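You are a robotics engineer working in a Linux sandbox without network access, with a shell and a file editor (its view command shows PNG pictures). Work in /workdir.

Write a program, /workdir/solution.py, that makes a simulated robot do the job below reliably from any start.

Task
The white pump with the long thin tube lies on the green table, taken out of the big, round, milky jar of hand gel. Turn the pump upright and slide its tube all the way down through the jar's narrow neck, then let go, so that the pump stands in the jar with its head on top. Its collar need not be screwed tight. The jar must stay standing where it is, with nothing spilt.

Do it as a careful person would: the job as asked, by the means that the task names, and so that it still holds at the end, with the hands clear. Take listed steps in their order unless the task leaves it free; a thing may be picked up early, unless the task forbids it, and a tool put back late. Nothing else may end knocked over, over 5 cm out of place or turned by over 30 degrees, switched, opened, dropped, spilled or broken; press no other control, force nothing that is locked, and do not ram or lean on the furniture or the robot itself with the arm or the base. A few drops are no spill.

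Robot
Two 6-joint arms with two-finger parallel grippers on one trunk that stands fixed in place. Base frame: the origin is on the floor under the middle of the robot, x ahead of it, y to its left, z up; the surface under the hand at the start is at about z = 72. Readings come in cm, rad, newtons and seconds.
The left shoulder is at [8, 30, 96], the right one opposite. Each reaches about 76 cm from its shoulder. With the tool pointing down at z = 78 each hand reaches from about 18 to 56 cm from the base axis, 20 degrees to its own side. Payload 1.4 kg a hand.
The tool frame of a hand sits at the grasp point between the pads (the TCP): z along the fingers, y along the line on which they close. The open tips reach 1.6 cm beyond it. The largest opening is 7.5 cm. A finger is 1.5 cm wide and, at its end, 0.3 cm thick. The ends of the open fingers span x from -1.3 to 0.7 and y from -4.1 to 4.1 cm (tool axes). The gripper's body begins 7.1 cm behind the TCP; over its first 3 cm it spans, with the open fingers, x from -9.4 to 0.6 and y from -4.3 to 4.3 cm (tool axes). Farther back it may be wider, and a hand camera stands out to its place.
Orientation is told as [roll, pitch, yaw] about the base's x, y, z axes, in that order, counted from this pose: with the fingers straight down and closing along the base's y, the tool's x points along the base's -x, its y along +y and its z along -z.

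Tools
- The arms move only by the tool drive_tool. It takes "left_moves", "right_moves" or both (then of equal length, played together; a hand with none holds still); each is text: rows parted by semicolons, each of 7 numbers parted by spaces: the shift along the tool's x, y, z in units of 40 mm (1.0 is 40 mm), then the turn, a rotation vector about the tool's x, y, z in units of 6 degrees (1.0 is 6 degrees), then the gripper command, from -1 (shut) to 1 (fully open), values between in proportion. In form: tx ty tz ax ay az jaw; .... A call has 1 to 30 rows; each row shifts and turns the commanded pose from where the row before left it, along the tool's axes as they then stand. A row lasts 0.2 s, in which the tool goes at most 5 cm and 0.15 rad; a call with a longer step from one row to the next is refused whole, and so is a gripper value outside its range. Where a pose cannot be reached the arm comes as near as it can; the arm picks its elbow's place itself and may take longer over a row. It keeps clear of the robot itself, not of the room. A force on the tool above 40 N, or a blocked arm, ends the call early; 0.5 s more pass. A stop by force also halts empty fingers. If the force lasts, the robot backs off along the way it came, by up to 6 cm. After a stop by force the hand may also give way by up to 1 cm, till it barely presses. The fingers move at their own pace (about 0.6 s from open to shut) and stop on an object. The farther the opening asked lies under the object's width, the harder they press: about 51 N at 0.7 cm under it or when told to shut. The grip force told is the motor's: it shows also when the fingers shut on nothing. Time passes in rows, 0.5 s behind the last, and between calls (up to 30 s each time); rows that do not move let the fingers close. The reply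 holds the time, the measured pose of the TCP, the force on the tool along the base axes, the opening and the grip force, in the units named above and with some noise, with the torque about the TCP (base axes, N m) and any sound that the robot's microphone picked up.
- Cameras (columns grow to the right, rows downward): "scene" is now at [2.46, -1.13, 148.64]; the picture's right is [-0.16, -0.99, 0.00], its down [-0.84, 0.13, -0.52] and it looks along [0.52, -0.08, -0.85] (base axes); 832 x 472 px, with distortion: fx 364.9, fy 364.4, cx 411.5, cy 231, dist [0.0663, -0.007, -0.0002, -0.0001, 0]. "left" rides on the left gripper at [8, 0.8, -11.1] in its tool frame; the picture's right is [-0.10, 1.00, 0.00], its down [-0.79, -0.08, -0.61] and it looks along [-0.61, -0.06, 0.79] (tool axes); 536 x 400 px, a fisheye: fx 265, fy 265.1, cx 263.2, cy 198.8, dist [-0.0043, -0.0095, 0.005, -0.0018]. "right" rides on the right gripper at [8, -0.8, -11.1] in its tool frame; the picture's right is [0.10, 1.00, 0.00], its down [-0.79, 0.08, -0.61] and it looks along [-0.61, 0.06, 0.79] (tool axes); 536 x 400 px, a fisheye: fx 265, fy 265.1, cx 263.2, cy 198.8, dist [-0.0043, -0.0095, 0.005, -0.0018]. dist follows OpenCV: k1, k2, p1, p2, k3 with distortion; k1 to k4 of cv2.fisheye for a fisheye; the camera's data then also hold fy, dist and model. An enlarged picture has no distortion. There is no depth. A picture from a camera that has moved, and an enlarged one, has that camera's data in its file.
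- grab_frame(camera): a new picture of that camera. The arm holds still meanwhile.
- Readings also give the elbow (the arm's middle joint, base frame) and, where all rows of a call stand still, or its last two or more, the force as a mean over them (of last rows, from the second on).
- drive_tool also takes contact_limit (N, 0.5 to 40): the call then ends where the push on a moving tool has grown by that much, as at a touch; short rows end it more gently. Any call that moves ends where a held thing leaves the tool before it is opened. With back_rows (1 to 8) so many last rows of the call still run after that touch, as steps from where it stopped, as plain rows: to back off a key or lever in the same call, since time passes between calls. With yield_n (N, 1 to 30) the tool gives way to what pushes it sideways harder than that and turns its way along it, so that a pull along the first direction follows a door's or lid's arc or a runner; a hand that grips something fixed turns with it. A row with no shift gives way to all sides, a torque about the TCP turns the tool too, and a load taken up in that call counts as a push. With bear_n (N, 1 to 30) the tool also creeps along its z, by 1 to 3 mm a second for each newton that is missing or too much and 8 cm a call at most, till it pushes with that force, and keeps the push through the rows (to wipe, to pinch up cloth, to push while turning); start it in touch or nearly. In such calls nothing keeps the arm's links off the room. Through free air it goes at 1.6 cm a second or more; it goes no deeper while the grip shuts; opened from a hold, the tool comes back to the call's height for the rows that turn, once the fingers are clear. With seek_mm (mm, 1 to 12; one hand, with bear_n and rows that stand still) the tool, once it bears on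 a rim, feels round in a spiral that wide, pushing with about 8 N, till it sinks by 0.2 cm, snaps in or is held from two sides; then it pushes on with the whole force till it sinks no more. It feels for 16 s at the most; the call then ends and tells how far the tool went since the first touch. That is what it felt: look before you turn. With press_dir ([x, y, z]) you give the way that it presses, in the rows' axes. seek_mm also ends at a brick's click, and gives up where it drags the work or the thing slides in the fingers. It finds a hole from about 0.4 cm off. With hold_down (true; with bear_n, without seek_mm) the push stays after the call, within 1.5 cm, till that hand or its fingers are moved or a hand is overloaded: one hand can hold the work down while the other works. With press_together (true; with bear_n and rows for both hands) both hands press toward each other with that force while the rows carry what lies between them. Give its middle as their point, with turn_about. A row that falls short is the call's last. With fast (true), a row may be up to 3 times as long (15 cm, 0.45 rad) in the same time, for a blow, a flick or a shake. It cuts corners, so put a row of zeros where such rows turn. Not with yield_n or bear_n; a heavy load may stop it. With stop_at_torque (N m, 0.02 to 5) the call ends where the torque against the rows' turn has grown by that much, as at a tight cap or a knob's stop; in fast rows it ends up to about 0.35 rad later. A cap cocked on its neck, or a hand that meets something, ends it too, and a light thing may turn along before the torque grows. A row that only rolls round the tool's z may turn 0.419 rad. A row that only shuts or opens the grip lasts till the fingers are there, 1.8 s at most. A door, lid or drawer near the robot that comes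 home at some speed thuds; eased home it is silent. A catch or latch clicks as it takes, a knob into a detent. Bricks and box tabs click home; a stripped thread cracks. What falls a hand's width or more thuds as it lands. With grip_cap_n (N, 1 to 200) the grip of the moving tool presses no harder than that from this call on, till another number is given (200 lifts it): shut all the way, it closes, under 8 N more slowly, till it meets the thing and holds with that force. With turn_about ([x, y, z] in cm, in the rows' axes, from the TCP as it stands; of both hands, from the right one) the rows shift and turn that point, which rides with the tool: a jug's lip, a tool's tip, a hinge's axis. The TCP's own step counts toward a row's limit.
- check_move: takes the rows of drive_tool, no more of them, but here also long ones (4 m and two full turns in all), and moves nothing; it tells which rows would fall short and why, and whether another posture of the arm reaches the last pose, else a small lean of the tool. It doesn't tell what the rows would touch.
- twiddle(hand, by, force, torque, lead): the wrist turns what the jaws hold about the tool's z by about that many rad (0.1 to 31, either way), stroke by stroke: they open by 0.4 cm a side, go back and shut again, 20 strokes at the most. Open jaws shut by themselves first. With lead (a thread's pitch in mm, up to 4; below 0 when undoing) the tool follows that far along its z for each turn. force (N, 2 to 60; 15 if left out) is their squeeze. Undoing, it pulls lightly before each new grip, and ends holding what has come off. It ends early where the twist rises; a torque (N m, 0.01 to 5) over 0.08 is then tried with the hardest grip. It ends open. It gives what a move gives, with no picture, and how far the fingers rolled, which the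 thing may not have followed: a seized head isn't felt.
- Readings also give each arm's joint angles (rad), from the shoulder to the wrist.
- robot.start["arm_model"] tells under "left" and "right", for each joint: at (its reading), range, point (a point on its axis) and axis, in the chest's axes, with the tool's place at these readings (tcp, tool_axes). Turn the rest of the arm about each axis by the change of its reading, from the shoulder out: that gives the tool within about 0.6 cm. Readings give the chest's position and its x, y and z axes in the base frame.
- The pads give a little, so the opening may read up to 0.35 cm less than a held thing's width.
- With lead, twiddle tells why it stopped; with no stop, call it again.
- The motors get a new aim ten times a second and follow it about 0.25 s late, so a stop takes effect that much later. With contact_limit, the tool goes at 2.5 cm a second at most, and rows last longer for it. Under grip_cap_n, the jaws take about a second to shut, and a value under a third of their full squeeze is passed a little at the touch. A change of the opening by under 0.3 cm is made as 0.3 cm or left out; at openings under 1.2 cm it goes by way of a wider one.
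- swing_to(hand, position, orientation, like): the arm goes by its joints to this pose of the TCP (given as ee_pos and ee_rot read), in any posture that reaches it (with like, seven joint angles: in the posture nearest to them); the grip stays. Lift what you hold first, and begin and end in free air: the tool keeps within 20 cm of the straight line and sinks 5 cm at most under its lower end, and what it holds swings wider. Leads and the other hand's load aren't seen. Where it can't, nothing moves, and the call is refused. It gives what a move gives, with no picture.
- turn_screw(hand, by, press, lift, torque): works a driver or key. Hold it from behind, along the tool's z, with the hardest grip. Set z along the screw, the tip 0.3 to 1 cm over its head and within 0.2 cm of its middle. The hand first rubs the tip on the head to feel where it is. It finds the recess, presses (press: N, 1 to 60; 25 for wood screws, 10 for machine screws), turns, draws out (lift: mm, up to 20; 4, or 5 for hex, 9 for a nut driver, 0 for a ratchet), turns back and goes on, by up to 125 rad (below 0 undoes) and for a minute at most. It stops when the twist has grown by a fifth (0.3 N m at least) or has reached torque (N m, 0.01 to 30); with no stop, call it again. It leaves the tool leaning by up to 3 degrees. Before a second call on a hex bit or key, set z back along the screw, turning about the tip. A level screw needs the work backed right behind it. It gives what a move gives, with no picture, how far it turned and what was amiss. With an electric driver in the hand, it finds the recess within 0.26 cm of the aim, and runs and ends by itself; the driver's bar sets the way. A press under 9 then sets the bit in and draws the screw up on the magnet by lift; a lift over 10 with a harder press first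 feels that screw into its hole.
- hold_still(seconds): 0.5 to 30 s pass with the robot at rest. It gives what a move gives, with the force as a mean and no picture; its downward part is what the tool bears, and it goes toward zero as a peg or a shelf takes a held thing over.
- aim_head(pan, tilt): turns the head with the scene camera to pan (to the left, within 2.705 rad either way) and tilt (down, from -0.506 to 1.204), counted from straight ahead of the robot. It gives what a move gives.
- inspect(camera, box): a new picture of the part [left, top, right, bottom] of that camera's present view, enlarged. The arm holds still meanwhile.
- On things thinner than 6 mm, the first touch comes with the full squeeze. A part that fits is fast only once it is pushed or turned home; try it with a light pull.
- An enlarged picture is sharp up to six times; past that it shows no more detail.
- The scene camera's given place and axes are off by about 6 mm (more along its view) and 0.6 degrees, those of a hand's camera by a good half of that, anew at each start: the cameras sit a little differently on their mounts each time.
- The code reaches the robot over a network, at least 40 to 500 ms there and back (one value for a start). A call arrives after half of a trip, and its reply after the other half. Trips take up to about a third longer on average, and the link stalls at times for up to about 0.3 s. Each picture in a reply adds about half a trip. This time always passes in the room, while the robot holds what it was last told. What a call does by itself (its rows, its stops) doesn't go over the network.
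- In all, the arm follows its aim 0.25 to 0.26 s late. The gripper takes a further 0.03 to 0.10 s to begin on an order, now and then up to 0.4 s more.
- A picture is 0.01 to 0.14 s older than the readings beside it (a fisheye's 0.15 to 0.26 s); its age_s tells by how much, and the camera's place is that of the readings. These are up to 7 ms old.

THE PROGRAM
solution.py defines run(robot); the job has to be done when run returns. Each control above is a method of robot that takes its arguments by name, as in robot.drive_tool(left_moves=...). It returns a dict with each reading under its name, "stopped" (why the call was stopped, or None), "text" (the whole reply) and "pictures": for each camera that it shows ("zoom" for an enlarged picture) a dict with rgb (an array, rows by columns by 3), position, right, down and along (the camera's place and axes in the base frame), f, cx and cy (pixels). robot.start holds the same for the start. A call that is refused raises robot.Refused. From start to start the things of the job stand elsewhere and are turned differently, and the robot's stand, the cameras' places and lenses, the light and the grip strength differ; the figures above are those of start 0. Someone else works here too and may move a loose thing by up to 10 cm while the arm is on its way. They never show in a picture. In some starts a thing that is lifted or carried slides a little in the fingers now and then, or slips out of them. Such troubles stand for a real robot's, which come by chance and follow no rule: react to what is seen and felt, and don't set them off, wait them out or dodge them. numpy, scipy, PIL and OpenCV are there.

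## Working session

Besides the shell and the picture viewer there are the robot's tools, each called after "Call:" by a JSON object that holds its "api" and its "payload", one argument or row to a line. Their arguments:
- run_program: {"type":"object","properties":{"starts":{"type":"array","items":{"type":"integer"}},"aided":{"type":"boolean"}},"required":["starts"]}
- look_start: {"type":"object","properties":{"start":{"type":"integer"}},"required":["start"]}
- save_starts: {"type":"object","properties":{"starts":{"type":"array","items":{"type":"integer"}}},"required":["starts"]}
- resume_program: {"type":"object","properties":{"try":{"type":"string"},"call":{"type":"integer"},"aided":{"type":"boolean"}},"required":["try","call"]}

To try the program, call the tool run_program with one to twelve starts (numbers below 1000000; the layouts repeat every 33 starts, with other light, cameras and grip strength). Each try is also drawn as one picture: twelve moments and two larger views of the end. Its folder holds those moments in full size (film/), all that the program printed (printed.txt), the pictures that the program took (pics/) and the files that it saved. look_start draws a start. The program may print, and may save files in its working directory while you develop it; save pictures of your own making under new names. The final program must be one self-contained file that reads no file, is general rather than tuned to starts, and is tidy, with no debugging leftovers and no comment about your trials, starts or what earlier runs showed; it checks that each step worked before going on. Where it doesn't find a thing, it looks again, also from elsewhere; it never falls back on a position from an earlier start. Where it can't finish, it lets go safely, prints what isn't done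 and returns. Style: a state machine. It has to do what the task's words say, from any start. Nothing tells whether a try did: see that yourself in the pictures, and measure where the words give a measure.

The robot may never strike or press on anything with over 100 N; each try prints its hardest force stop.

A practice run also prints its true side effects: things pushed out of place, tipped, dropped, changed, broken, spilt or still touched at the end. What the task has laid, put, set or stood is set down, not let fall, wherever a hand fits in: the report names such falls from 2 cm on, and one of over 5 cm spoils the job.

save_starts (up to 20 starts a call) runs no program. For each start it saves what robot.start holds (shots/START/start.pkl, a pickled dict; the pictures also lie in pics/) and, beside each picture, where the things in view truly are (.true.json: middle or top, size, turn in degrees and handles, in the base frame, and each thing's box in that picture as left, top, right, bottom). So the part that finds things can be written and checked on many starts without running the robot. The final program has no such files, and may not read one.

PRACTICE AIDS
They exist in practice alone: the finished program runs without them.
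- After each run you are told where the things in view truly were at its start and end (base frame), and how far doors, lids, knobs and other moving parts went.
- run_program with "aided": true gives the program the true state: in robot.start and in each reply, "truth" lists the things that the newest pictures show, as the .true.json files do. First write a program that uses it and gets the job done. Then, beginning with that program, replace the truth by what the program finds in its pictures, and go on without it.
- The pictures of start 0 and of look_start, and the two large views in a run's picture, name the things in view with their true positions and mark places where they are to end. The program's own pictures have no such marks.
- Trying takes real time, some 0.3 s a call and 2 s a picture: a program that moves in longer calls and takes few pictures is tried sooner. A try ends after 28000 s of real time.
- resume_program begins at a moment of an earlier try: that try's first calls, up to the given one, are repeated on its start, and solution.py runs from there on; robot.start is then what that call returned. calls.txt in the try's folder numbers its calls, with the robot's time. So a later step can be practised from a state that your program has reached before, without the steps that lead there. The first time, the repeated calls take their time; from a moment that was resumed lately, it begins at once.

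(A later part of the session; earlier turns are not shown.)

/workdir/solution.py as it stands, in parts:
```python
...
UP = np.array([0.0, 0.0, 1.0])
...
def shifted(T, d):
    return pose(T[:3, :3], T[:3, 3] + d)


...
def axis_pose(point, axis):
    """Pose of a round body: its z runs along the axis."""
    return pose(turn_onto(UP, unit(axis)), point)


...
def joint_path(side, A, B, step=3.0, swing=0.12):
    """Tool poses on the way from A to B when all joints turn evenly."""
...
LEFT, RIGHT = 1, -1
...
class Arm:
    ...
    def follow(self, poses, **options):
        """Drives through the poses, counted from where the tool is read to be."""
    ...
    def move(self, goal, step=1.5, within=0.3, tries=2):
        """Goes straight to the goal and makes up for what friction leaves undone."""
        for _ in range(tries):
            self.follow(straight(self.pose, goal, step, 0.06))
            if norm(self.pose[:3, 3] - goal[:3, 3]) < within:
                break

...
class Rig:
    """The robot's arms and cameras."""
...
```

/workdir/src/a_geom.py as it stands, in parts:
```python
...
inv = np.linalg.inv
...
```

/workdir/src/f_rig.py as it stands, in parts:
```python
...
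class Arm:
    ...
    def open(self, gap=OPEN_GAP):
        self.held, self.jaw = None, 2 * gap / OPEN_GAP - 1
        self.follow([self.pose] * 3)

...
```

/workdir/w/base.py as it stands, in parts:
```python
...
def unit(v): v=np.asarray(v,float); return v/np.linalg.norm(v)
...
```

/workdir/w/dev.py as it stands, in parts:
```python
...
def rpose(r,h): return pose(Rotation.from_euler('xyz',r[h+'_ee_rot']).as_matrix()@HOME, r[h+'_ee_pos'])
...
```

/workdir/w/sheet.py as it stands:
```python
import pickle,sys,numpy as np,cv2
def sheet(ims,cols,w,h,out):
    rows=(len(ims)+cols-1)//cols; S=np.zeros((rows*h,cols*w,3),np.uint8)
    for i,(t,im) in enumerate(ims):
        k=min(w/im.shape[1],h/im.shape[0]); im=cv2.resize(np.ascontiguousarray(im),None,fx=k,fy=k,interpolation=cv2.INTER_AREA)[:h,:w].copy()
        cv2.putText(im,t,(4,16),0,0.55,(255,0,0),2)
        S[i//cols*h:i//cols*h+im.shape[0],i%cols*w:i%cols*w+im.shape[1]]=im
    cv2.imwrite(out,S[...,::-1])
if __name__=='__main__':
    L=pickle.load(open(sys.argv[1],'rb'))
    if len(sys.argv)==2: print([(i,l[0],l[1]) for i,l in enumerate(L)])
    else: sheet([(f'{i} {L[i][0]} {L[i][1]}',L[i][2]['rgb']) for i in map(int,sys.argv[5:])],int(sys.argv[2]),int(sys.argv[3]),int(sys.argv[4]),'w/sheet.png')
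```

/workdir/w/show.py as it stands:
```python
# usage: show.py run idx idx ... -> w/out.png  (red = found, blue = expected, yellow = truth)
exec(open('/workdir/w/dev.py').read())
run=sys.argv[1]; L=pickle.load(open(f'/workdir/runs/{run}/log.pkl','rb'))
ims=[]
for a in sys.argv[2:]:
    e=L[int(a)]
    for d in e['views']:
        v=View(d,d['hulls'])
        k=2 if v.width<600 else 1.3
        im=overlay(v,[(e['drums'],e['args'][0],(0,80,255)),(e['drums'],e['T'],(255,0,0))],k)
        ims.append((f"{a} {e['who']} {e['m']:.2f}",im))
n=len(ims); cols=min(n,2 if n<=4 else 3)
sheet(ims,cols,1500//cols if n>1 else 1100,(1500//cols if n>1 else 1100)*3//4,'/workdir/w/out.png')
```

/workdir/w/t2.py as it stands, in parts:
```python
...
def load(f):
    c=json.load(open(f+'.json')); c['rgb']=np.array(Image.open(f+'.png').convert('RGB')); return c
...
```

View /workdir/w/o1.png

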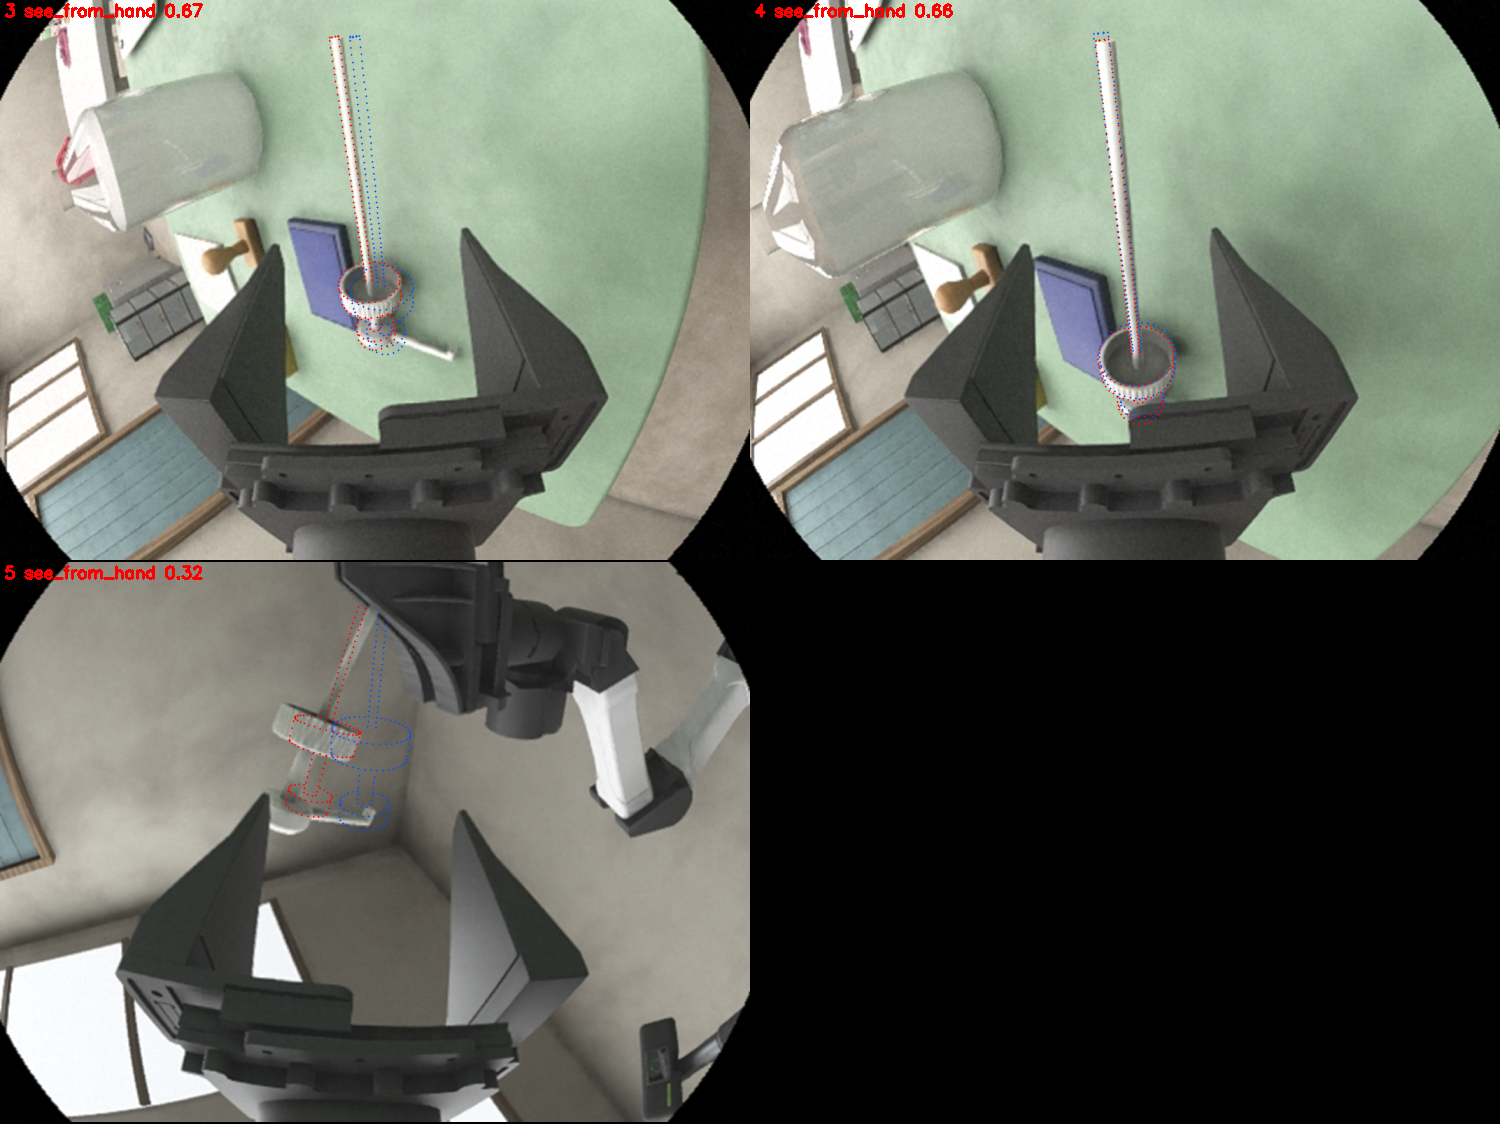

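View /workdir/w/o2.png

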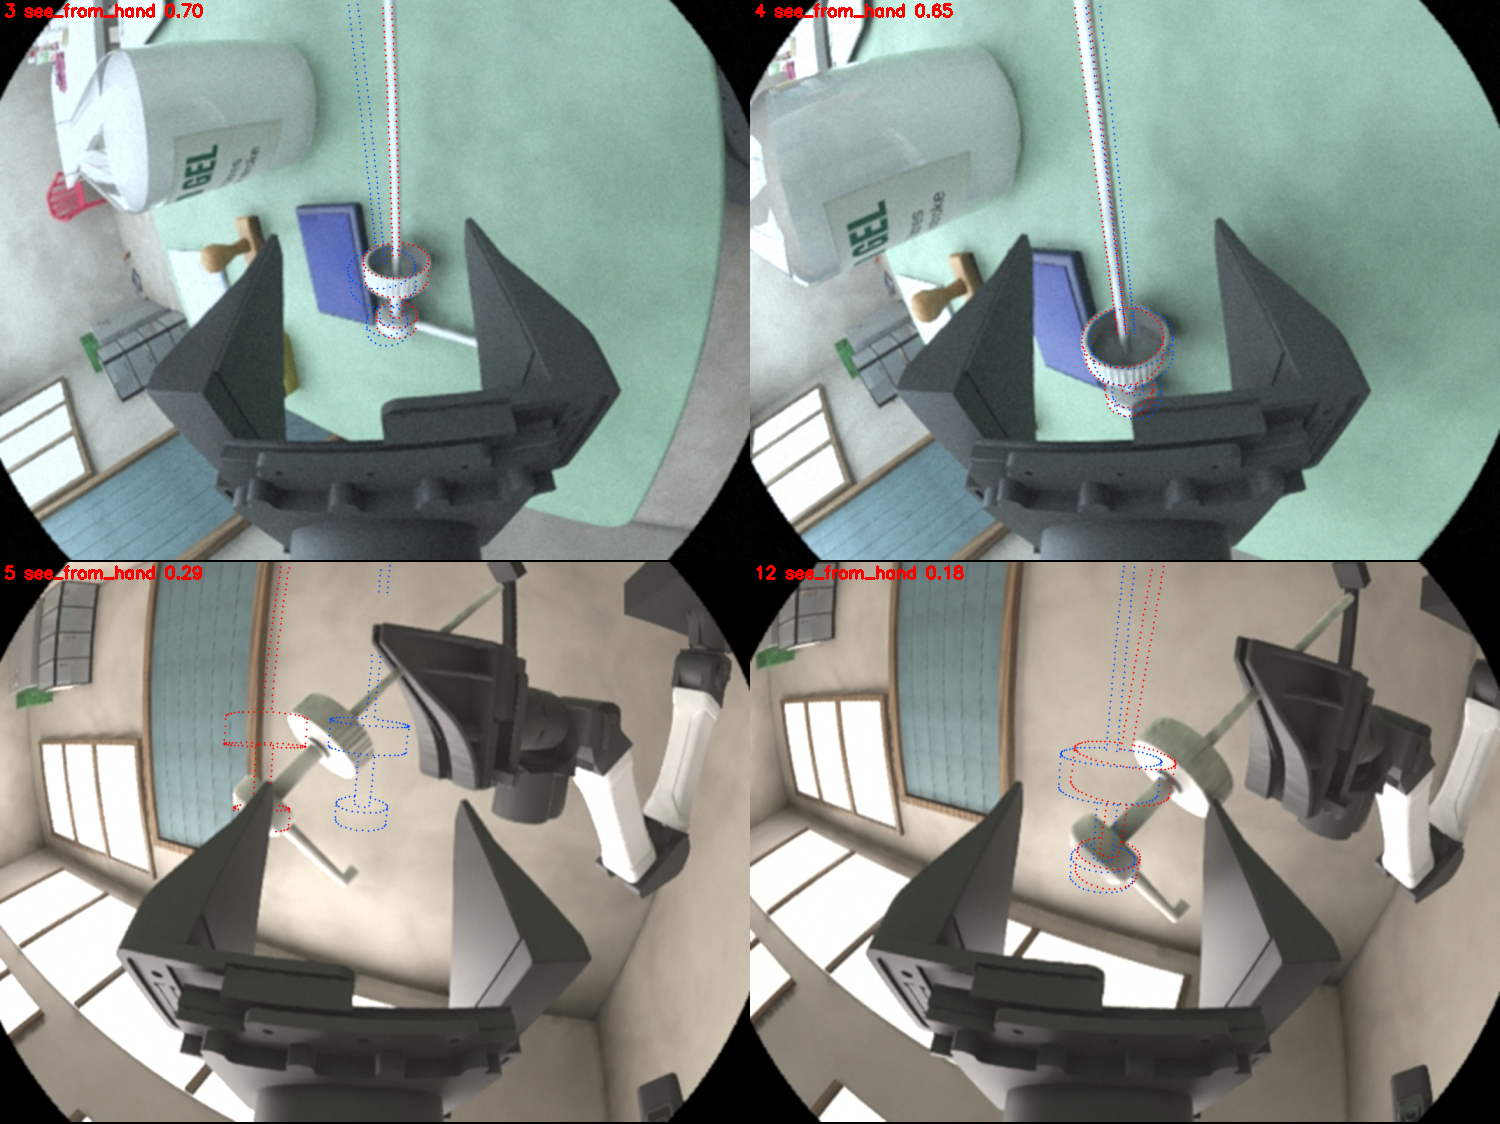

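```bash
cd /workdir && cat runs/007_start28/calls.txt | cut -c1-200 | head -26; ls runs/007_start28/film; for s in 6 16 21 22; do echo "== $s"; grep -v view_by_jar runs/007_start$s/printed.txt | head -24 | cut -c1-230; done
```

```text
1 1.7 s drive_tool
2 4.0 s drive_tool
3 5.2 s drive_tool
4 8.6 s drive_tool
5 9.9 s aim_head
6 10.2 s grab_frame
7 11.4 s inspect
8 13.3 s inspect
9 18.6 s drive_tool
10 19.5 s drive_tool
11 19.8 s grab_frame
12 22.7 s drive_tool
13 23.6 s drive_tool
14 23.9 s grab_frame
15 26.2 s drive_tool
16 27.1 s drive_tool
17 28.1 s drive_tool
18 30.1 s drive_tool
19 31.8 s drive_tool
20 38.8 s drive_tool
21 39.8 s drive_tool
22 43.0 s drive_tool
23 44.0 s drive_tool
24 44.2 s grab_frame
25 46.3 s drive_tool
26 47.2 s drive_tool
00_0s.png
01_5s.png
02_10s.png
03_24s.png
04_30s.png
05_39s.png
06_44s.png
07_50s.png
08_56s.png
09_68s.png
10_75s.png
11_76s.png
== 6
STATE survey t 0.0 call 0 gaps 7.49 7.49
  0 c7 see_jar J m=0.74 d=[-0.16  0.01  0.12] 0.2deg 0.3s
  1 c8 see_lying_pump P m=0.54 d=[-0.67 -0.01 -0.11] 3.6deg 0.4s
  2 c8 see_lying_pump P m=0.54 d=[-0.97 -0.18 -0.01] 4.2deg 0.2s
  3 c9 see_lying_pump P m=0.79 d=[0.73 0.66 0.04] 2.3deg 0.6s
  4 c9 see_lying_pump P m=0.59 d=[ 0.07  0.18 -0.02] 2.5deg 0.4s
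  jar [43.38 -1.37] true [43.5 -1.6 72. ] pump [68.57 16.75 74.39] [ 0.85  0.51 -0.15] grasp [-13.5    0.    -0.61   0.4    0.  ] dip 15 az -25
STATE pick t 9.4 call 9 gaps 7.49 7.49
  5 c12 see_from_hand P m=0.70 d=[-0.64 -0.2   0.18] 3.4deg err [-0.36  0.19  0.25] 3.8 1.1s
  6 c15 see_from_hand P m=0.75 d=[ 0.39  0.03 -0.22] 5.9deg err [0.03 0.22 0.03] 9.1 0.3s
STATE offer t 31.2 call 19 gaps 0.29 7.49
STATE take t 43.2 call 23 gaps 0.29 7.49
  7 c24 see_from_hand P m=0.66 d=[-0.8  -0.86  0.15] 10.0deg err [-0.66 -0.3   0.89] 2.3 1.0s
  8 c27 see_from_hand P m=0.69 d=[-0.21 -0.03 -0.01] 0.3deg err [-0.87 -0.33  0.87] 2.6 0.4s
  9 c30 see_from_hand P m=0.65 d=[ 0.04  0.1  -0.02] 1.4deg err [-0.83 -0.23  0.85] 3.8 0.7s
  10 c34 see_from_hand P m=0.60 d=[-0.08  0.06  0.02] 0.3deg err [-0.77 -0.16  0.89] 4.3 1.9s
  held [-0.86  0.14 -0.2 ] [-0.96  0.   -0.29] planned [-0.92  0.   -0.25] [-0.97  0.   -0.26]
STATE hover t 56.3 call 34 gaps 4.51 4.58
STATE aim t 71.0 call 39 gaps 7.49 4.58
  14 c41 see_over_jar P m=0.67 d=[ 0.39  0.11 -0.01] 3.3deg per [0.42 0.71] rel [ 0.39  0.21 41.63] [0.05 0.03] ERR [0.17 0.11 0.44] [0.01 0.01] 1.0s
  17 c45 see_over_jar P m=0.61 d=[-0.33  1.18  0.05] 1.3deg per [0.27 0.69] rel [-0.29  1.09 40.22] [ 0.   -0.02] ERR [-0.32  1.46  0.52] [ 0.01 -0.02] 0.4s
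  20 c50 see_over_jar P m=0.68 d=[ 0.1  -0.51  0.19] 2.3deg per [0.32 0.74] rel [ 0.08 -0.65 40.53] [-0.02  0.04] ERR [-0.09  0.81  0.63] [-0.    0.02] 0.4s
  23 c55 see_over_jar P m=0.64 d=[ 0.28 -0.87 -0.01] 1.0deg per [0.23 0.73] rel [ 0.29 -0.98 39.91] [ 0.01 -0.01] ERR [0.15 0.06 0.61] [-0.  0.] 0.4s
  26 c59 see_over_jar P m=0.60 d=[-0.06  0.3  -0.01] 0.3deg per [0.02 0.75] rel [-0.05  0.32 40.3 ] [-0.   -0.01] ERR [0.02 0.45 0.7 ] [0.   0.01] 0.4s
== 16
STATE survey t 0.0 call 0 gaps 7.5 7.5
  0 c7 see_jar J m=0.72 d=[-0.17  0.06  0.18] 1.1deg 0.7s
  1 c8 see_lying_pump P m=0.72 d=[-0.31  1.1   0.4 ] 6.1deg err [0.85 0.35 0.44] 2.3 0.5s
  2 c8 see_lying_pump P m=0.56 d=[ 0.63  1.97 -0.62] 4.3deg err [ 1.79  1.22 -0.58] 15.4 0.3s
  jar [61.05 -6.22] true [60.5 -6.3 72. ] pump [62.6  25.2  74.75] [ 0.23  0.96 -0.14] grasp [-13.5    0.    -0.44   0.4    0.  ] dip 15 az -20
STATE pick t 10.4 call 8 gaps 7.5 7.5
  3 c11 see_from_hand P m=0.72 d=[-0.96 -0.25 -0.86] 1.6deg err [-0.11  0.1  -0.42] 1.5 0.8s
  4 c13 see_from_hand P m=0.74 d=[ 0.17  0.4  -0.12] 7.4deg err [ 0.07  0.5  -0.53] 8.4 0.5s
STATE offer t 33.9 call 18 gaps 0.28 7.5
STATE take t 47.3 call 22 gaps 0.28 7.5
  5 c23 see_from_hand P m=0.60 d=[-0.01 -0.02 -1.42] 11.6deg err [ 0.52  0.09 -0.63] 6.9 1.6s
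  6 c27 see_from_hand P m=0.67 d=[0.51 0.27 0.35] 4.3deg err [ 1.03  0.36 -0.28] 5.6 0.3s
  7 c30 see_from_hand P m=0.63 d=[-0.22  0.15  0.23] 0.2deg err [ 0.81  0.5  -0.05] 5.5 0.5s
  8 c37 see_from_hand P m=0.65 d=[-0.13 -0.1  -0.01] 0.4deg err [ 0.76  0.38 -0.13] 5.6 2.6s
  held [-0.64  0.02 -0.43] [-0.97 -0.   -0.26] planned [-0.92  0.   -0.25] [-0.97  0.   -0.26]
STATE hover t 67.9 call 37 gaps 4.46 4.46
STATE aim t 81.7 call 42 gaps 7.45 4.46
  12 c44 see_over_jar P m=0.62 d=[-0.31  0.12  0.29] 3.9deg per [0.53 0.6 ] rel [-0.44  0.15 42.18] [0.03 0.05] ERR [ 0.05 -0.17  0.3 ] [ 0.01 -0.02] 1.0s
  15 c48 see_over_jar P m=0.58 d=[-0.22  0.16  0.09] 0.8deg per [0.42 0.58] rel [-0.23  0.14 40.38] [-0.01 -0.  ] ERR [-0.03 -0.2   0.38] [-0.01 -0.02] 0.4s
STATE lower t 87.1 call 48 gaps 7.45 4.46
  18 c51 see_over_jar P m=0.60 d=[ 0.08 -0.2   0.03] 0.6deg per [0.3  0.63] rel [ 0.07 -0.29 36.09] [-0.01 -0.01] ERR [ 0.07 -0.43  0.39] [-0.01 -0.03] 0.4s
  21 c54 see_over_jar P m=0.49 d=[-0.02  0.47  0.23] 1.8deg per [0.   0.49] rel [ 0.08  0.5  29.64] [0.   0.01] ERR [-0.05  0.33  0.64] [ 0.01 -0.  ] 0.4s
  24 c57 see_over_jar P m=0.48 d=[-0.13  0.16 -0.26] 0.3deg per [0.   0.48] rel [-0.15  0.3  21.97] [-0.    0.01] ERR [-0.15  0.33  0.37] [-0. -0.] 0.4s
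STATE seat t 100.6 call 57 gaps 7.45 4.46
== 21
STATE survey t 0.0 call 0 gaps 7.49 7.49
  0 c7 see_jar J m=0.62 d=[-0.19  0.12  0.16] 0.3deg 0.7s
  1 c8 see_lying_pump P m=0.76 d=[0.41 0.57 0.04] 1.4deg 1.0s
  2 c8 see_lying_pump P m=0.59 d=[0.55 0.74 0.3 ] 5.5deg 0.3s
  jar [ 46.57 -10.87] true [ 46.2 -11.4  72. ] pump [69.15 16.77 74.39] [ 0.85  0.51 -0.15] grasp [-11.    0.   -0.7   0.4   0. ] dip 25 az 80
STATE pick t 8.9 call 8 gaps 7.49 7.49
  3 c11 see_from_hand P m=0.70 d=[ 0.09 -0.92  2.37] 6.8deg err [ 1.02 -0.36  2.44] 7.8 1.5s
  4 c14 see_from_hand P m=0.72 d=[-1.   -0.07  0.42] 3.2deg err [ 0.02 -0.43  2.85] 10.4 0.5s
STATE offer t 27.6 call 18 gaps 0.33 7.49
STATE take t 37.8 call 22 gaps 0.33 7.49
  5 c23 see_from_hand P m=0.69 d=[ 4.98 -0.13 -2.74] 8.1deg err [1.03 0.3  0.29] 4.5 1.0s
  6 c27 see_from_hand P m=0.58 d=[-0.39 -0.31 -0.3 ] 1.2deg err [ 0.63 -0.01 -0.01] 4.6 0.8s
  7 c31 see_from_hand P m=0.64 d=[-0.01  0.44  0.16] 2.1deg err [0.62 0.43 0.15] 4.4 0.4s
  8 c37 see_from_hand P m=0.66 d=[ 0.06 -0.08  0.04] 0.2deg err [0.71 0.34 0.26] 4.3 2.0s
  held [-0.8  -0.12 -0.47] [-0.9   0.   -0.43] planned [-0.86  0.   -0.4 ] [-0.91  0.   -0.42]
STATE hover t 53.4 call 37 gaps 4.55 4.59
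STATE aim t 63.7 call 42 gaps 7.49 4.59
  12 c44 see_over_jar P m=0.68 d=[-0.22  0.34  0.32] 5.1deg per [0.69 0.56] rel [-0.29  0.3  42.09] [ 0.09 -0.  ] ERR [0.22 0.1  0.52] [ 0.01 -0.  ] 1.1s
  15 c48 see_over_jar P m=0.76 d=[-0.02  0.03 -0.05] 0.1deg per [0.77 0.65] rel [-0.06 -0.08 40.15] [-0. -0.] ERR [0.18 0.09 0.45] [0.01 0.  ] 0.4s
STATE lower t 67.3 call 48 gaps 7.49 4.59
  18 c51 see_over_jar P m=0.70 d=[-0.12 -0.08  0.13] 0.7deg per [0.7  0.66] rel [-0.1 -0.2 35.9] [-0.01  0.01] ERR [0.04 0.1  0.61] [0.   0.01] 0.4s
  21 c54 see_over_jar P m=0.63 d=[ 0.01 -0.14  0.06] 0.3deg per [0.65 0.59] rel [ 0.07 -0.21 29.17] [-0.03  0.  ] ERR [ 0.01 -0.01  0.57] [0. 0.] 1.2s
  24 c57 see_over_jar P m=0.61 d=[ 0.07 -0.1  -0.04] 0.5deg per [0.56 0.62] rel [ 0.09 -0.22 22.2 ] [ 0.   -0.01] ERR [ 0.09 -0.02  0.5 ] [ 0.   -0.01] 1.0s
STATE seat t 76.8 call 57 gaps 7.49 4.59
== 22
STATE survey t 0.0 call 0 gaps 7.5 7.5
  0 c7 see_jar J m=0.73 d=[-0.15 -0.03  0.07] 0.2deg 0.3s
  1 c8 see_lying_pump P m=0.78 d=[-0.09 -0.2  -0.28] 1.6deg 0.5s
  2 c8 see_lying_pump P m=0.61 d=[-0.22 -0.13  0.26] 6.1deg 0.3s
  jar [41.69 -3.59] true [42.6 -3.2 72. ] pump [67.34 16.11 74.07] [ 0.88  0.45 -0.17] grasp [-13.5    0.    -0.52   0.4    0.  ] dip 10 az -30
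STATE pick t 8.9 call 8 gaps 7.5 7.5
  3 c11 see_from_hand P m=0.70 d=[ 0.42  0.82 -0.94] 6.3deg err [-0.32  0.2  -1.19] 6.4 0.6s
  4 c13 see_from_hand P m=0.74 d=[ 0.85  0.12 -0.24] 9.1deg err [ 0.53  0.32 -1.43] 11.9 0.6s
STATE offer t 27.9 call 18 gaps 0.18 7.5
STATE take t 39.5 call 22 gaps 0.18 7.5
  5 c23 see_from_hand P m=0.69 d=[-3.57  0.09  1.98] 12.4deg err [-1.6   0.18  2.03] 1.9 1.0s
  6 c26 see_from_hand P m=0.68 d=[-0.77 -0.09  0.62] 3.8deg err [-2.37  0.08  2.75] 4.8 0.3s
  7 c29 see_from_hand P m=0.63 d=[-0.17  0.15 -0.12] 1.1deg err [-2.53  0.23  2.63] 5.8 0.5s
  8 c35 see_from_hand P m=0.58 d=[-0.11 -0.08  0.01] 1.4deg err [-2.59  0.18  2.67] 4.3 2.0s
  held [-1.07  0.11 -0.3 ] [-0.99 -0.01 -0.14] planned [-0.94  0.   -0.16] [-0.98  0.   -0.17]
STATE hover t 52.5 call 35 gaps 4.49 4.55
STATE aim t 70.0 call 41 gaps 7.5 4.53
  12 c43 see_over_jar P m=0.62 d=[-1.06  0.75 -0.63] 10.1deg per [0.35 0.7 ] rel [-1.03  0.76 41.13] [0.09 0.16] ERR [-1.65  2.01  0.98] [0. 0.] 0.9s
  15 c48 see_over_jar P m=0.58 d=[-0.92  1.11  0.14] 4.6deg per [0.21 0.69] rel [-1.    1.06 40.7 ] [-0.05  0.05] ERR [-2.4   2.93  1.4 ] [-0.05  0.06] 0.4s
  18 c53 see_over_jar P m=0.60 d=[-0.85  0.86 -0.61] 0.3deg per [0.3  0.69] rel [-0.77  0.94 39.71] [ 0. -0.] ERR [-3.15  3.83  1.05] [-0.05  0.07] 0.4s
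  21 c58 see_over_jar P m=0.59 d=[-0.63  0.79 -0.44] 4.1deg per [0.24 0.68] rel [-0.59  0.72 39.85] [-0.04  0.05] ERR [-3.85  4.58  0.8 ] [-0.1   0.14] 0.4s
  24 c63 see_over_jar P m=0.49 d=[ 0.04 -0.16  0.5 ] 3.0deg per [0.1  0.71] rel [-0.06 -0.19 40.95] [-0.04  0.03] ERR [-3.71  4.51  1.59] [-0.14  0.17] 0.4s
  27 c68 see_over_jar P m=0.53 d=[ 0.06 -0.31  0.06] 3.0deg per [0.2  0.67] rel [ 0.08 -0.29 40.2 ] [-0.03  0.04] ERR [-3.59  4.36  1.95] [-0.18  0.22] 0.6s
STATE hover t 90.8 call 69 gaps 7.5 4.53
```

View /workdir/runs/007_start28/film.png

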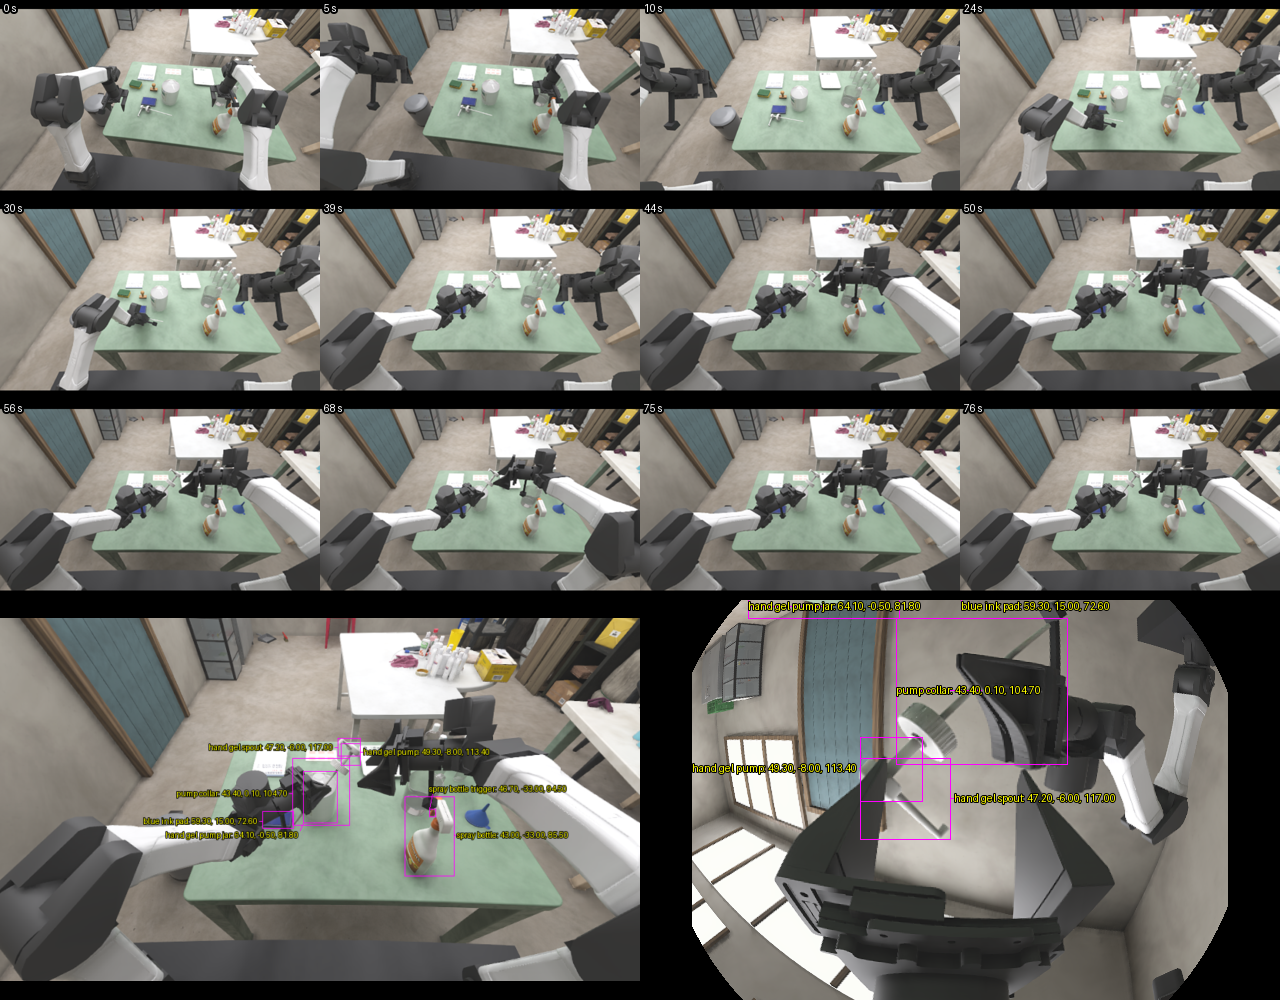

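```bash
cd /workdir && cat > w/inhand.py <<'EOF'
exec(open('/workdir/w/dev.py').read())
for run in sys.argv[1:]:
    L=pickle.load(open(f'/workdir/runs/{run}/log.pkl','rb'))
    p=[e for e in L if e['state']=='pick'][-1]
    t=[e for e in L if e['state']=='take'][0]
    r=t['reading']; H=inv(rpose(r,'left'))@t['tp']; E=inv(rpose(r,'left'))@t['args'][0]
    def cross(H):
        a=H[:3,2]; s=-H[0,3]/a[0]; return H[:3,3]+s*a, s
    print(run,'gap',r['left_finger_gap'],'F',r['left_grasp_force'],'axis true',H[:3,2],'exp',E[:3,2],'pitch %.0f vs %.0f'%(np.degrees(np.arctan2(H[2,2],-H[0,2])),np.degrees(np.arctan2(E[2,2],-E[0,2]))),'cross',*cross(H),'exp',*cross(E))
EOF
python3 w/inhand.py 006_start0 007_start{1,6,16,21,22,28}
```

```text
006_start0 gap 0.3 F 51.0 axis true [-0.99 -0.02  0.14] exp [-1.    0.02  0.1 ] pitch 8 vs 6 cross [ 0.   -1.02 -2.26] -11.635844251908315 exp [ 0.    0.12 -0.82] -11.052741693116
007_start1 gap 0.4 F 57.0 axis true [-0.84 -0.01  0.55] exp [-1.    0.    0.09] pitch 33 vs 5 cross [ 0.   -0.38 -2.76] -11.460688245596113 exp [ 0.    0.01 -0.52] -10.958918843285376
007_start6 gap 0.29 F 50.8 axis true [-0.99 -0.04  0.16] exp [-1.   -0.    0.02] pitch 9 vs 1 cross [ 0.    0.23 -1.96] -12.610701602233785 exp [ 0.    0.16 -0.58] -13.186568629289255
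007_start16 gap 0.28 F 58.1 axis true [-0.99 -0.02  0.13] exp [-1.   -0.01  0.01] pitch 8 vs 0 cross [ 0.   -0.   -2.09] -12.907941979355705 exp [ 0.    0.33 -0.36] -13.57849641811446
007_start21 gap 0.33 F 53.5 axis true [-0.98  0.13  0.18] exp [-1. -0.  0.] pitch 10 vs 0 cross [ 0.    2.21 -0.43] -8.226661404947757 exp [ 0.   -0.3  -0.77] -11.075768001315218
007_start22 gap 0.18 F 59.8 axis true [-0.98 -0.12  0.16] exp [-1.   -0.    0.01] pitch 9 vs 1 cross [ 0.   -0.13 -3.52] -13.314385950431474 exp [ 0.   -0.03 -0.42] -13.018961706523054
007_start28 gap 0.41 F 50.3 axis true [-0.66  0.01  0.75] exp [-1.  0. -0.] pitch 49 vs -0 cross [-0.   -0.99 -4.66] -11.01889641401847 exp [ 0.    0.16 -0.4 ] -8.415050627245073
```

```bash
cd /workdir && cp solution.py w/sol_v1.py && cat src/[a-f]_*.py > w/base.py && cat w/base.py - > solution.py <<'EOF'
import pickle
np.set_printoptions(precision=2, suppress=True, linewidth=170)
def tp(r):
    d={t['name']:t for t in r['truth']}
    if 'pump collar' not in d: return None
    c=np.array(d['pump collar']['centre'])
    if 'hand gel spout' in d: a=unit(np.array(d['hand gel spout']['pivot'])-c)
    elif 'hand gel pump' in d: a=unit(np.array(d['hand gel pump']['centre'])-c)
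    else: return None
    return axis_pose(c+9.3*a,a)
class R: pass
def run(robot):
    r=robot.grab_frame(camera='left')
    st=dict(robot.start); st['pictures']={c:robot.grab_frame(camera=c)['pictures'][c] for c in ('left','right','scene')}
    robot.start=st
    rig=Rig(robot); a=rig.left; a.jaw=-1
    def rep(tag):
        r=robot.grab_frame(camera='left'); T=tp(r)
        if T is None: T=tp(robot.grab_frame(camera='scene'))
        if T is None: print(tag,'none'); return
        H=inv(a.pose)@T
        print(tag,r['time_s'],'gap',r['left_finger_gap'],r['left_grasp_force'],'top',T[:3,3],'pitch %.0f'%np.degrees(np.arctan2(H[2,2],-H[0,2])),H[:3,3])
    rep('shut')
    for k in range(4):
        a.move(shifted(a.pose,2*UP),tries=1); rep('up')
    for k in range(3):
        rig.reading=robot.hold_still(seconds=3); rep('wait')
EOF
```

```text
(no output)
```

Call:
{"api": "resume_program", "payload": {
  "try": "runs/007_start28",
  "call": 18,
  "aided": true
}}

```text
start 28: the program crashed; ended at 40 s after 18 calls; force stops 0; side effects: gel jar/cap is still touched; picture: runs/008_start28/film.png
truly, at the start (base frame, cm): pump collar middle [48.7, 6.0, 75.9], turned 120.0 degrees; hand gel pump jar middle [64.1, -0.5, 81.8], turned -166.0 degrees; spray bottle trigger middle [46.7, -33.0, 94.5], turned to -0.0 degrees (shut 0.0, open 20.0); spray bottle middle [43.0, -33.0, 85.5], turned 180.0 degrees; hand gel spout middle [48.2, 19.9, 72.8], turned to -0.0 degrees (shut -180.0, open 180.0); measuring jug middle [67.0, -40.0, 79.2], turned -60.0 degrees; hand gel pump middle [52.6, 18.5, 73.7], slid to -0.0 (shut 0.0, open 2.5); blue ink pad middle [59.3, 15.0, 72.6], turned 178.0 degrees; funnel middle [60.0, -61.0, 76.4], turned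 -150.0 degrees; sponge middle [75.0, 29.0, 73.6]; white cap middle [82.0, -52.0, 86.8], turned 110.0 degrees; rubber stamp middle [72.0, 13.0, 75.9], turned 90.0 degrees; empty oval bottle middle [82.0, -52.0, 79.7], turned 110.0 degrees
truly, at the end (base frame, cm): pump collar middle [48.1, 6.4, 81.7], turned 118.0 degrees; hand gel pump jar middle [64.1, -0.5, 81.8], turned -166.0 degrees; hand gel spout middle [47.6, 20.4, 79.1], turned to -0.0 degrees (shut -180.0, open 180.0); blue ink pad middle [59.3, 15.0, 72.6], turned 178.0 degrees; spray bottle trigger middle [46.7, -33.0, 94.5], turned to -0.0 degrees (shut 0.0, open 20.0); rubber stamp middle [72.0, 13.0, 75.9], turned 90.0 degrees; spray bottle middle [43.0, -33.0, 85.5], turned 180.0 degrees; sponge middle [75.0, 29.0, 73.6]; measuring jug middle [67.0, -40.0, 79.2], turned -60.0 degrees
truly, parts that move: spray bottle trigger turns from 0 (shut) to 20 (open) degrees: -0 at the start, -0 to -0 on the way, -0 at the end; hand gel spout turns from -180 (shut) to 180 (open) degrees: -0 at the start, -0 to -0 on the way, -0 at the end; hand gel pump slides from 0 (shut) to 25 (open) mm: -0 at the start, -0 to -0 on the way, -0 at the end
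shut none
up none
up none
up none
Traceback (most recent call last):
  File "solution.py", line 887, in run
    a.move(shifted(a.pose,2*UP),tries=1); rep('up')
                                          ~~~^^^^^^
  File "solution.py", line 884, in rep
    print(tag,r['time_s'],'gap',r['left_finger_gap'],r['left_grasp_force'],'top',T[:3,3],'pitch %.0f'%np.degrees(np.arctan2(H[2,2],-H[0,2])),H[:3,3])
              ~^^^^^^^^^^
KeyError: 'time_s'
```

```bash
cd /workdir && python3 - <<'EOF'
s=open('solution.py').read()
i=s.index("def run(robot):")
s=s[:i]+'''def run(robot):
    st=dict(robot.start); st['pictures']={c:robot.grab_frame(camera=c)['pictures'][c] for c in ('left','right','scene')}
    robot.start=st
    rig=Rig(robot); a=rig.left; a.jaw=-1
    tag=0
    def rep():
        nonlocal tag
        r=robot.grab_frame(camera='left'); 
        from PIL import Image
        Image.fromarray(np.asarray(r['pictures']['left']['rgb'],np.uint8)).save('l%02d.png'%tag); tag+=1
        print(tag,rig.reading['left_finger_gap'],rig.reading['left_grasp_force'],rig.reading['left_ee_pos'])
    rep()
    L=pickle.loads(%r)
    path=joint_path(LEFT,a.pose,L)
    for k in range(0,len(path),3):
        a.follow(path[k:k+3]); rep()
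'''.replace("%r","LL")
exec(open('w/dev.py').read())
L=pickle.load(open('runs/007_start28/log.pkl','rb'))
T=rpose([e for e in L if e['state']=='take'][0]['reading'],'left')
s=s.replace("pickle.loads(LL)","np.array(%r)"%T.tolist())
open('solution.py','w').write(s)
EOF
```

```text
(no output)
```

Call:
{"api": "resume_program", "payload": {
  "try": "runs/007_start28",
  "call": 19
}}

```text
start 28: the program ran to its end; ended at 46 s after 18 calls; force stops 0; side effects: gel jar/cap is still touched; picture: runs/009_start28/film.png
truly, at the start (base frame, cm): pump collar middle [48.7, 6.0, 75.9], turned 120.0 degrees; hand gel pump jar middle [64.1, -0.5, 81.8], turned -166.0 degrees; spray bottle trigger middle [46.7, -33.0, 94.5], turned to -0.0 degrees (shut 0.0, open 20.0); spray bottle middle [43.0, -33.0, 85.5], turned 180.0 degrees; hand gel spout middle [48.2, 19.9, 72.8], turned to -0.0 degrees (shut -180.0, open 180.0); measuring jug middle [67.0, -40.0, 79.2], turned -60.0 degrees; hand gel pump middle [52.6, 18.5, 73.7], slid to -0.0 (shut 0.0, open 2.5); blue ink pad middle [59.3, 15.0, 72.6], turned 178.0 degrees; funnel middle [60.0, -61.0, 76.4], turned -150.0 degrees; sponge middle [75.0, 29.0, 73.6]; white cap middle [82.0, -52.0, 86.8], turned 110.0 degrees; rubber stamp middle [72.0, 13.0, 75.9], turned 90.0 degrees; empty oval bottle middle [82.0, -52.0, 79.7], turned 110.0 degrees
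truly, at the end (base frame, cm): pump collar middle [43.9, -1.2, 103.8], turned 151.0 degrees; hand gel pump jar middle [64.1, -0.5, 81.8], turned -166.0 degrees; hand gel pump middle [43.9, -0.9, 117.1], slid to -0.0 (shut 0.0, open 2.5); hand gel spout middle [46.2, 3.2, 117.2], turned to -0.0 degrees (shut -180.0, open 180.0); spray bottle trigger middle [46.7, -33.0, 94.5], turned to -0.0 degrees (shut 0.0, open 20.0); spray bottle middle [43.0, -33.0, 85.5], turned 180.0 degrees; blue ink pad middle [59.3, 15.0, 72.6], turned 178.0 degrees; measuring jug middle [67.0, -40.0, 79.2], turned -60.0 degrees
truly, parts that move: spray bottle trigger turns from 0 (shut) to 20 (open) degrees: -0 at the start, -0 to -0 on the way, -0 at the end; hand gel spout turns from -180 (shut) to 180 (open) degrees: -0 at the start, -0 to -0 on the way, -0 at the end; hand gel pump slides from 0 (shut) to 25 (open) mm: -0 at the start, -0 to -0 on the way, -0 at the end
1 0.34 49.9 [48.51, 7.77, 78.37]
2 0.34 50.1 [48.47, 5.85, 81.55]
3 0.34 50.3 [48.49, 3.41, 85.37]
4 0.34 50.2 [48.1, 1.76, 89.04]
5 0.34 50.0 [47.7, 0.27, 92.53]
6 0.34 50.3 [47.43, -0.82, 96.72]
7 0.34 49.8 [46.67, -1.92, 101.05]
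8 0.34 49.8 [45.96, -2.51, 104.15]
```

```bash
cd /workdir && grep -v -e view_by_jar -e 'stops so far' runs/007_start21/printed.txt | sed -n '24,70p' | sed -E 's/see_over_jar P//; s/d=.*per/per/' | cut -c1-170; grep -m2 -e 'stop' runs/007_start21/printed.txt | cut -c1-400; python3 w/show.py 007_start16 12 24; cp w/out.png w/o1.png;  python3 w/show.py 007_start22 12 24; cp w/out.png w/o2.png
```

```text
STATE seat t 76.8 call 57 gaps 7.49 4.59
  27 c63  m=0.61 per [0.55 0.63] rel [ 0.08 -0.05 21.69] [-0. -0.] ERR [ 0.05 -0.02  0.49] [ 0.01 -0.01] 0.5s
  30 c67  m=0.60 per [0.52 0.64] rel [ 0.02  0.01 20.69] [-0. -0.] ERR [0.02 0.01 0.49] [-0. -0.] 0.6s
  33 c72  m=0.63 per [0.56 0.65] rel [-0.02  0.14 22.17] [ 0.01 -0.01] ERR [0.08 0.01 0.47] [ 0.01 -0.  ] 0.6s
STATE seat t 89.1 call 72 gaps 7.49 4.59
  36 c78  m=0.62 per [0.54 0.65] rel [ 0.03  0.12 22.16] [-0.01 -0.01] ERR [ 0.1  -0.01  0.46] [ 0. -0.] 0.5s
  39 c84  m=0.62 per [0.56 0.63] rel [-0.12 -0.02 21.75] [0.   0.01] ERR [0.08 0.01 0.45] [0. 0.] 0.6s
  42 c90  m=0.62 per [0.54 0.65] rel [-0.06  0.04 21.8 ] [ 0. -0.] ERR [0.04 0.04 0.5 ] [ 0. -0.] 0.5s
A move was cut short: stopped in row 2 (right hand): the force on the tool passed its limit at 40 N (the readings are from after the stop); the commanded pose is now the 
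STATE hover t 105.2 call 91 gaps 7.49 4.59
STATE aim t 111.6 call 96 gaps 7.49 4.59
  46 c98  m=0.72 per [0.72 0.62] rel [-0.17  0.15 41.59] [0.   0.02] ERR [0.   0.12 0.49] [0.01 0.  ] 1.0s
  49 c101  m=0.73 per [0.73 0.64] rel [-0.05  0.02 40.29] [0. 0.] ERR [0.02 0.12 0.49] [0.01 0.  ] 0.4s
STATE lower t 114.3 call 101 gaps 7.49 4.59
  52 c104  m=0.66 per [0.69 0.59] rel [-0.07  0.02 35.87] [-0.  0.] ERR [-0.17  0.12  0.67] [-0.  0.] 0.4s
  55 c107  m=0.58 per [0.57 0.57] rel [-0.02 -0.12 28.91] [-0.02 -0.  ] ERR [-0.11 -0.02  0.41] [-0. -0.] 0.7s
  58 c110  m=0.55 per [0.52 0.54] rel [ 0.37 -0.05 22.23] [ 0.01 -0.  ] ERR [0.04 0.02 0.33] [0.01 0.  ] 1.0s
STATE seat t 123.9 call 110 gaps 7.49 4.59
  61 c116  m=0.59 per [0.56 0.58] rel [-0.02 -0.09 21.72] [-0. -0.] ERR [ 0.02 -0.02  0.32] [0.01 0.01] 0.6s
  64 c120  m=0.55 per [0.54 0.53] rel [ 0.33  0.21 21.54] [-0.03 -0.02] ERR [ 0.05 -0.01  0.26] [0.01 0.01] 0.5s
  67 c125  m=0.56 per [0.48 0.59] rel [-0.09 -0.05 21.1 ] [0.01 0.01] ERR [0.01 0.01 0.3 ] [ 0.01 -0.  ] 0.9s
STATE seat t 135.3 call 125 gaps 7.49 4.59
  70 c131  m=0.57 per [0.49 0.61] rel [-0.12  0.09 22.  ] [0. 0.] ERR [ 0.02 -0.01  0.3 ] [0.02 0.  ] 0.5s
  73 c137  m=0.57 per [0.51 0.59] rel [-0.02  0.18 22.1 ] [-0.   -0.01] ERR [0.01 0.04 0.3 ] [0.01 0.  ] 0.6s
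  76 c143  m=0.59 per [0.54 0.6 ] rel [-0.16 -0.08 21.75] [0. 0.] ERR [0.01 0.02 0.25] [0.01 0.  ] 0.5s
  79 c148  m=0.58 per [0.53 0.58] rel [ 0.06 -0.03 21.9 ] [-0. -0.] ERR [0.   0.04 0.3 ] [0.01 0.01] 0.4s
  82 c152  m=0.55 per [0.54 0.53] rel [ 0.44  0.17 21.57] [-0.03 -0.03] ERR [0.05 0.01 0.28] [0.01 0.01] 0.5s
  85 c157  m=0.59 per [0.53 0.61] rel [-0.02 -0.11 21.  ] [0.02 0.02] ERR [0.01 0.05 0.3 ] [0.01 0.  ] 0.6s
STATE seat t 159.3 call 157 gaps 7.49 4.59
  88 c163  m=0.56 per [0.51 0.57] rel [-0.4   0.07 22.11] [ 0.01 -0.  ] ERR [0.   0.04 0.31] [0.01 0.01] 0.4s
  91 c169  m=0.58 per [0.51 0.62] rel [ 0.16  0.17 21.9 ] [ 0. -0.] ERR [0.03 0.04 0.3 ] [0.01 0.  ] 0.5s
  94 c175  m=0.61 per [0.54 0.63] rel [-0.08 -0.06 21.75] [ 0.01 -0.  ] ERR [0.02 0.01 0.25] [0.01 0.01] 0.5s
  97 c179  m=0.59 per [0.53 0.61] rel [-0.04 -0.07 21.9 ] [0.01 0.  ] ERR [0.03 0.   0.3 ] [0.01 0.01] 0.4s
  100 c183  m=0.55 per [0.54 0.53] rel [ 0.41  0.05 21.53] [-0.03 -0.02] ERR [0.03 0.02 0.25] [0.01 0.01] 0.6s
  103 c188  m=0.58 per [0.52 0.6 ] rel [-0.05 -0.1  21.14] [0.01 0.  ] ERR [-0.02  0.04  0.34] [ 0.01 -0.01] 0.5s
STATE seat t 182.0 call 188 gaps 7.49 4.59
  106 c194  m=0.58 per [0.51 0.6 ] rel [-0.19  0.07 21.91] [0.01 0.  ] ERR [0.01 0.07 0.31] [0.01 0.  ] 0.5s
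  109 c200  m=0.58 per [0.5  0.61] rel [ 0.15  0.14 22.16] [-0.01  0.  ] ERR [-0.01  0.01  0.26] [0.01 0.01] 0.4s
  112 c206  m=0.58 per [0.52 0.6 ] rel [-0.2   0.18 21.89] [ 0.   -0.01] ERR [0.04 0.02 0.29] [0.02 0.01] 0.6s
  115 c212  m=0.59 per [0.51 0.62] rel [ 0.23  0.02 22.08] [-0.01  0.  ] ERR [0.04 0.02 0.28] [0.01 0.  ] 0.8s
  118 c216  m=0.56 per [0.54 0.55] rel [ 0.31  0.11 21.56] [-0.03 -0.03] ERR [0.02 0.02 0.28] [0.01 0.01] 0.9s
  121 c221  m=0.58 per [0.47 0.63] rel [ 0.01  0.01 20.66] [ 0.   -0.01] ERR [0.01 0.01 0.46] [ 0.   -0.01] 0.5s
Not done: the step 'seat' failed too often
   ! 91 right 105.2 stopped in row 2 (right hand): the force on the tool passed its limit at 40 N (the readings are from after the stop); the commanded pose is now the measured one ['stops so far: 1, the hardest at 40 N', 'stopped in row 2 (right hand): the force on the tool passed its limit at 40 N (the readings are from after the stop); the commanded pose is now the me'] [46.87, -10.94, 91.58] g
A move was cut short: stopped in row 2 (right hand): the force on the tool passed its limit at 40 N (the readings are from after the stop); the commanded pose is now the measured one
```

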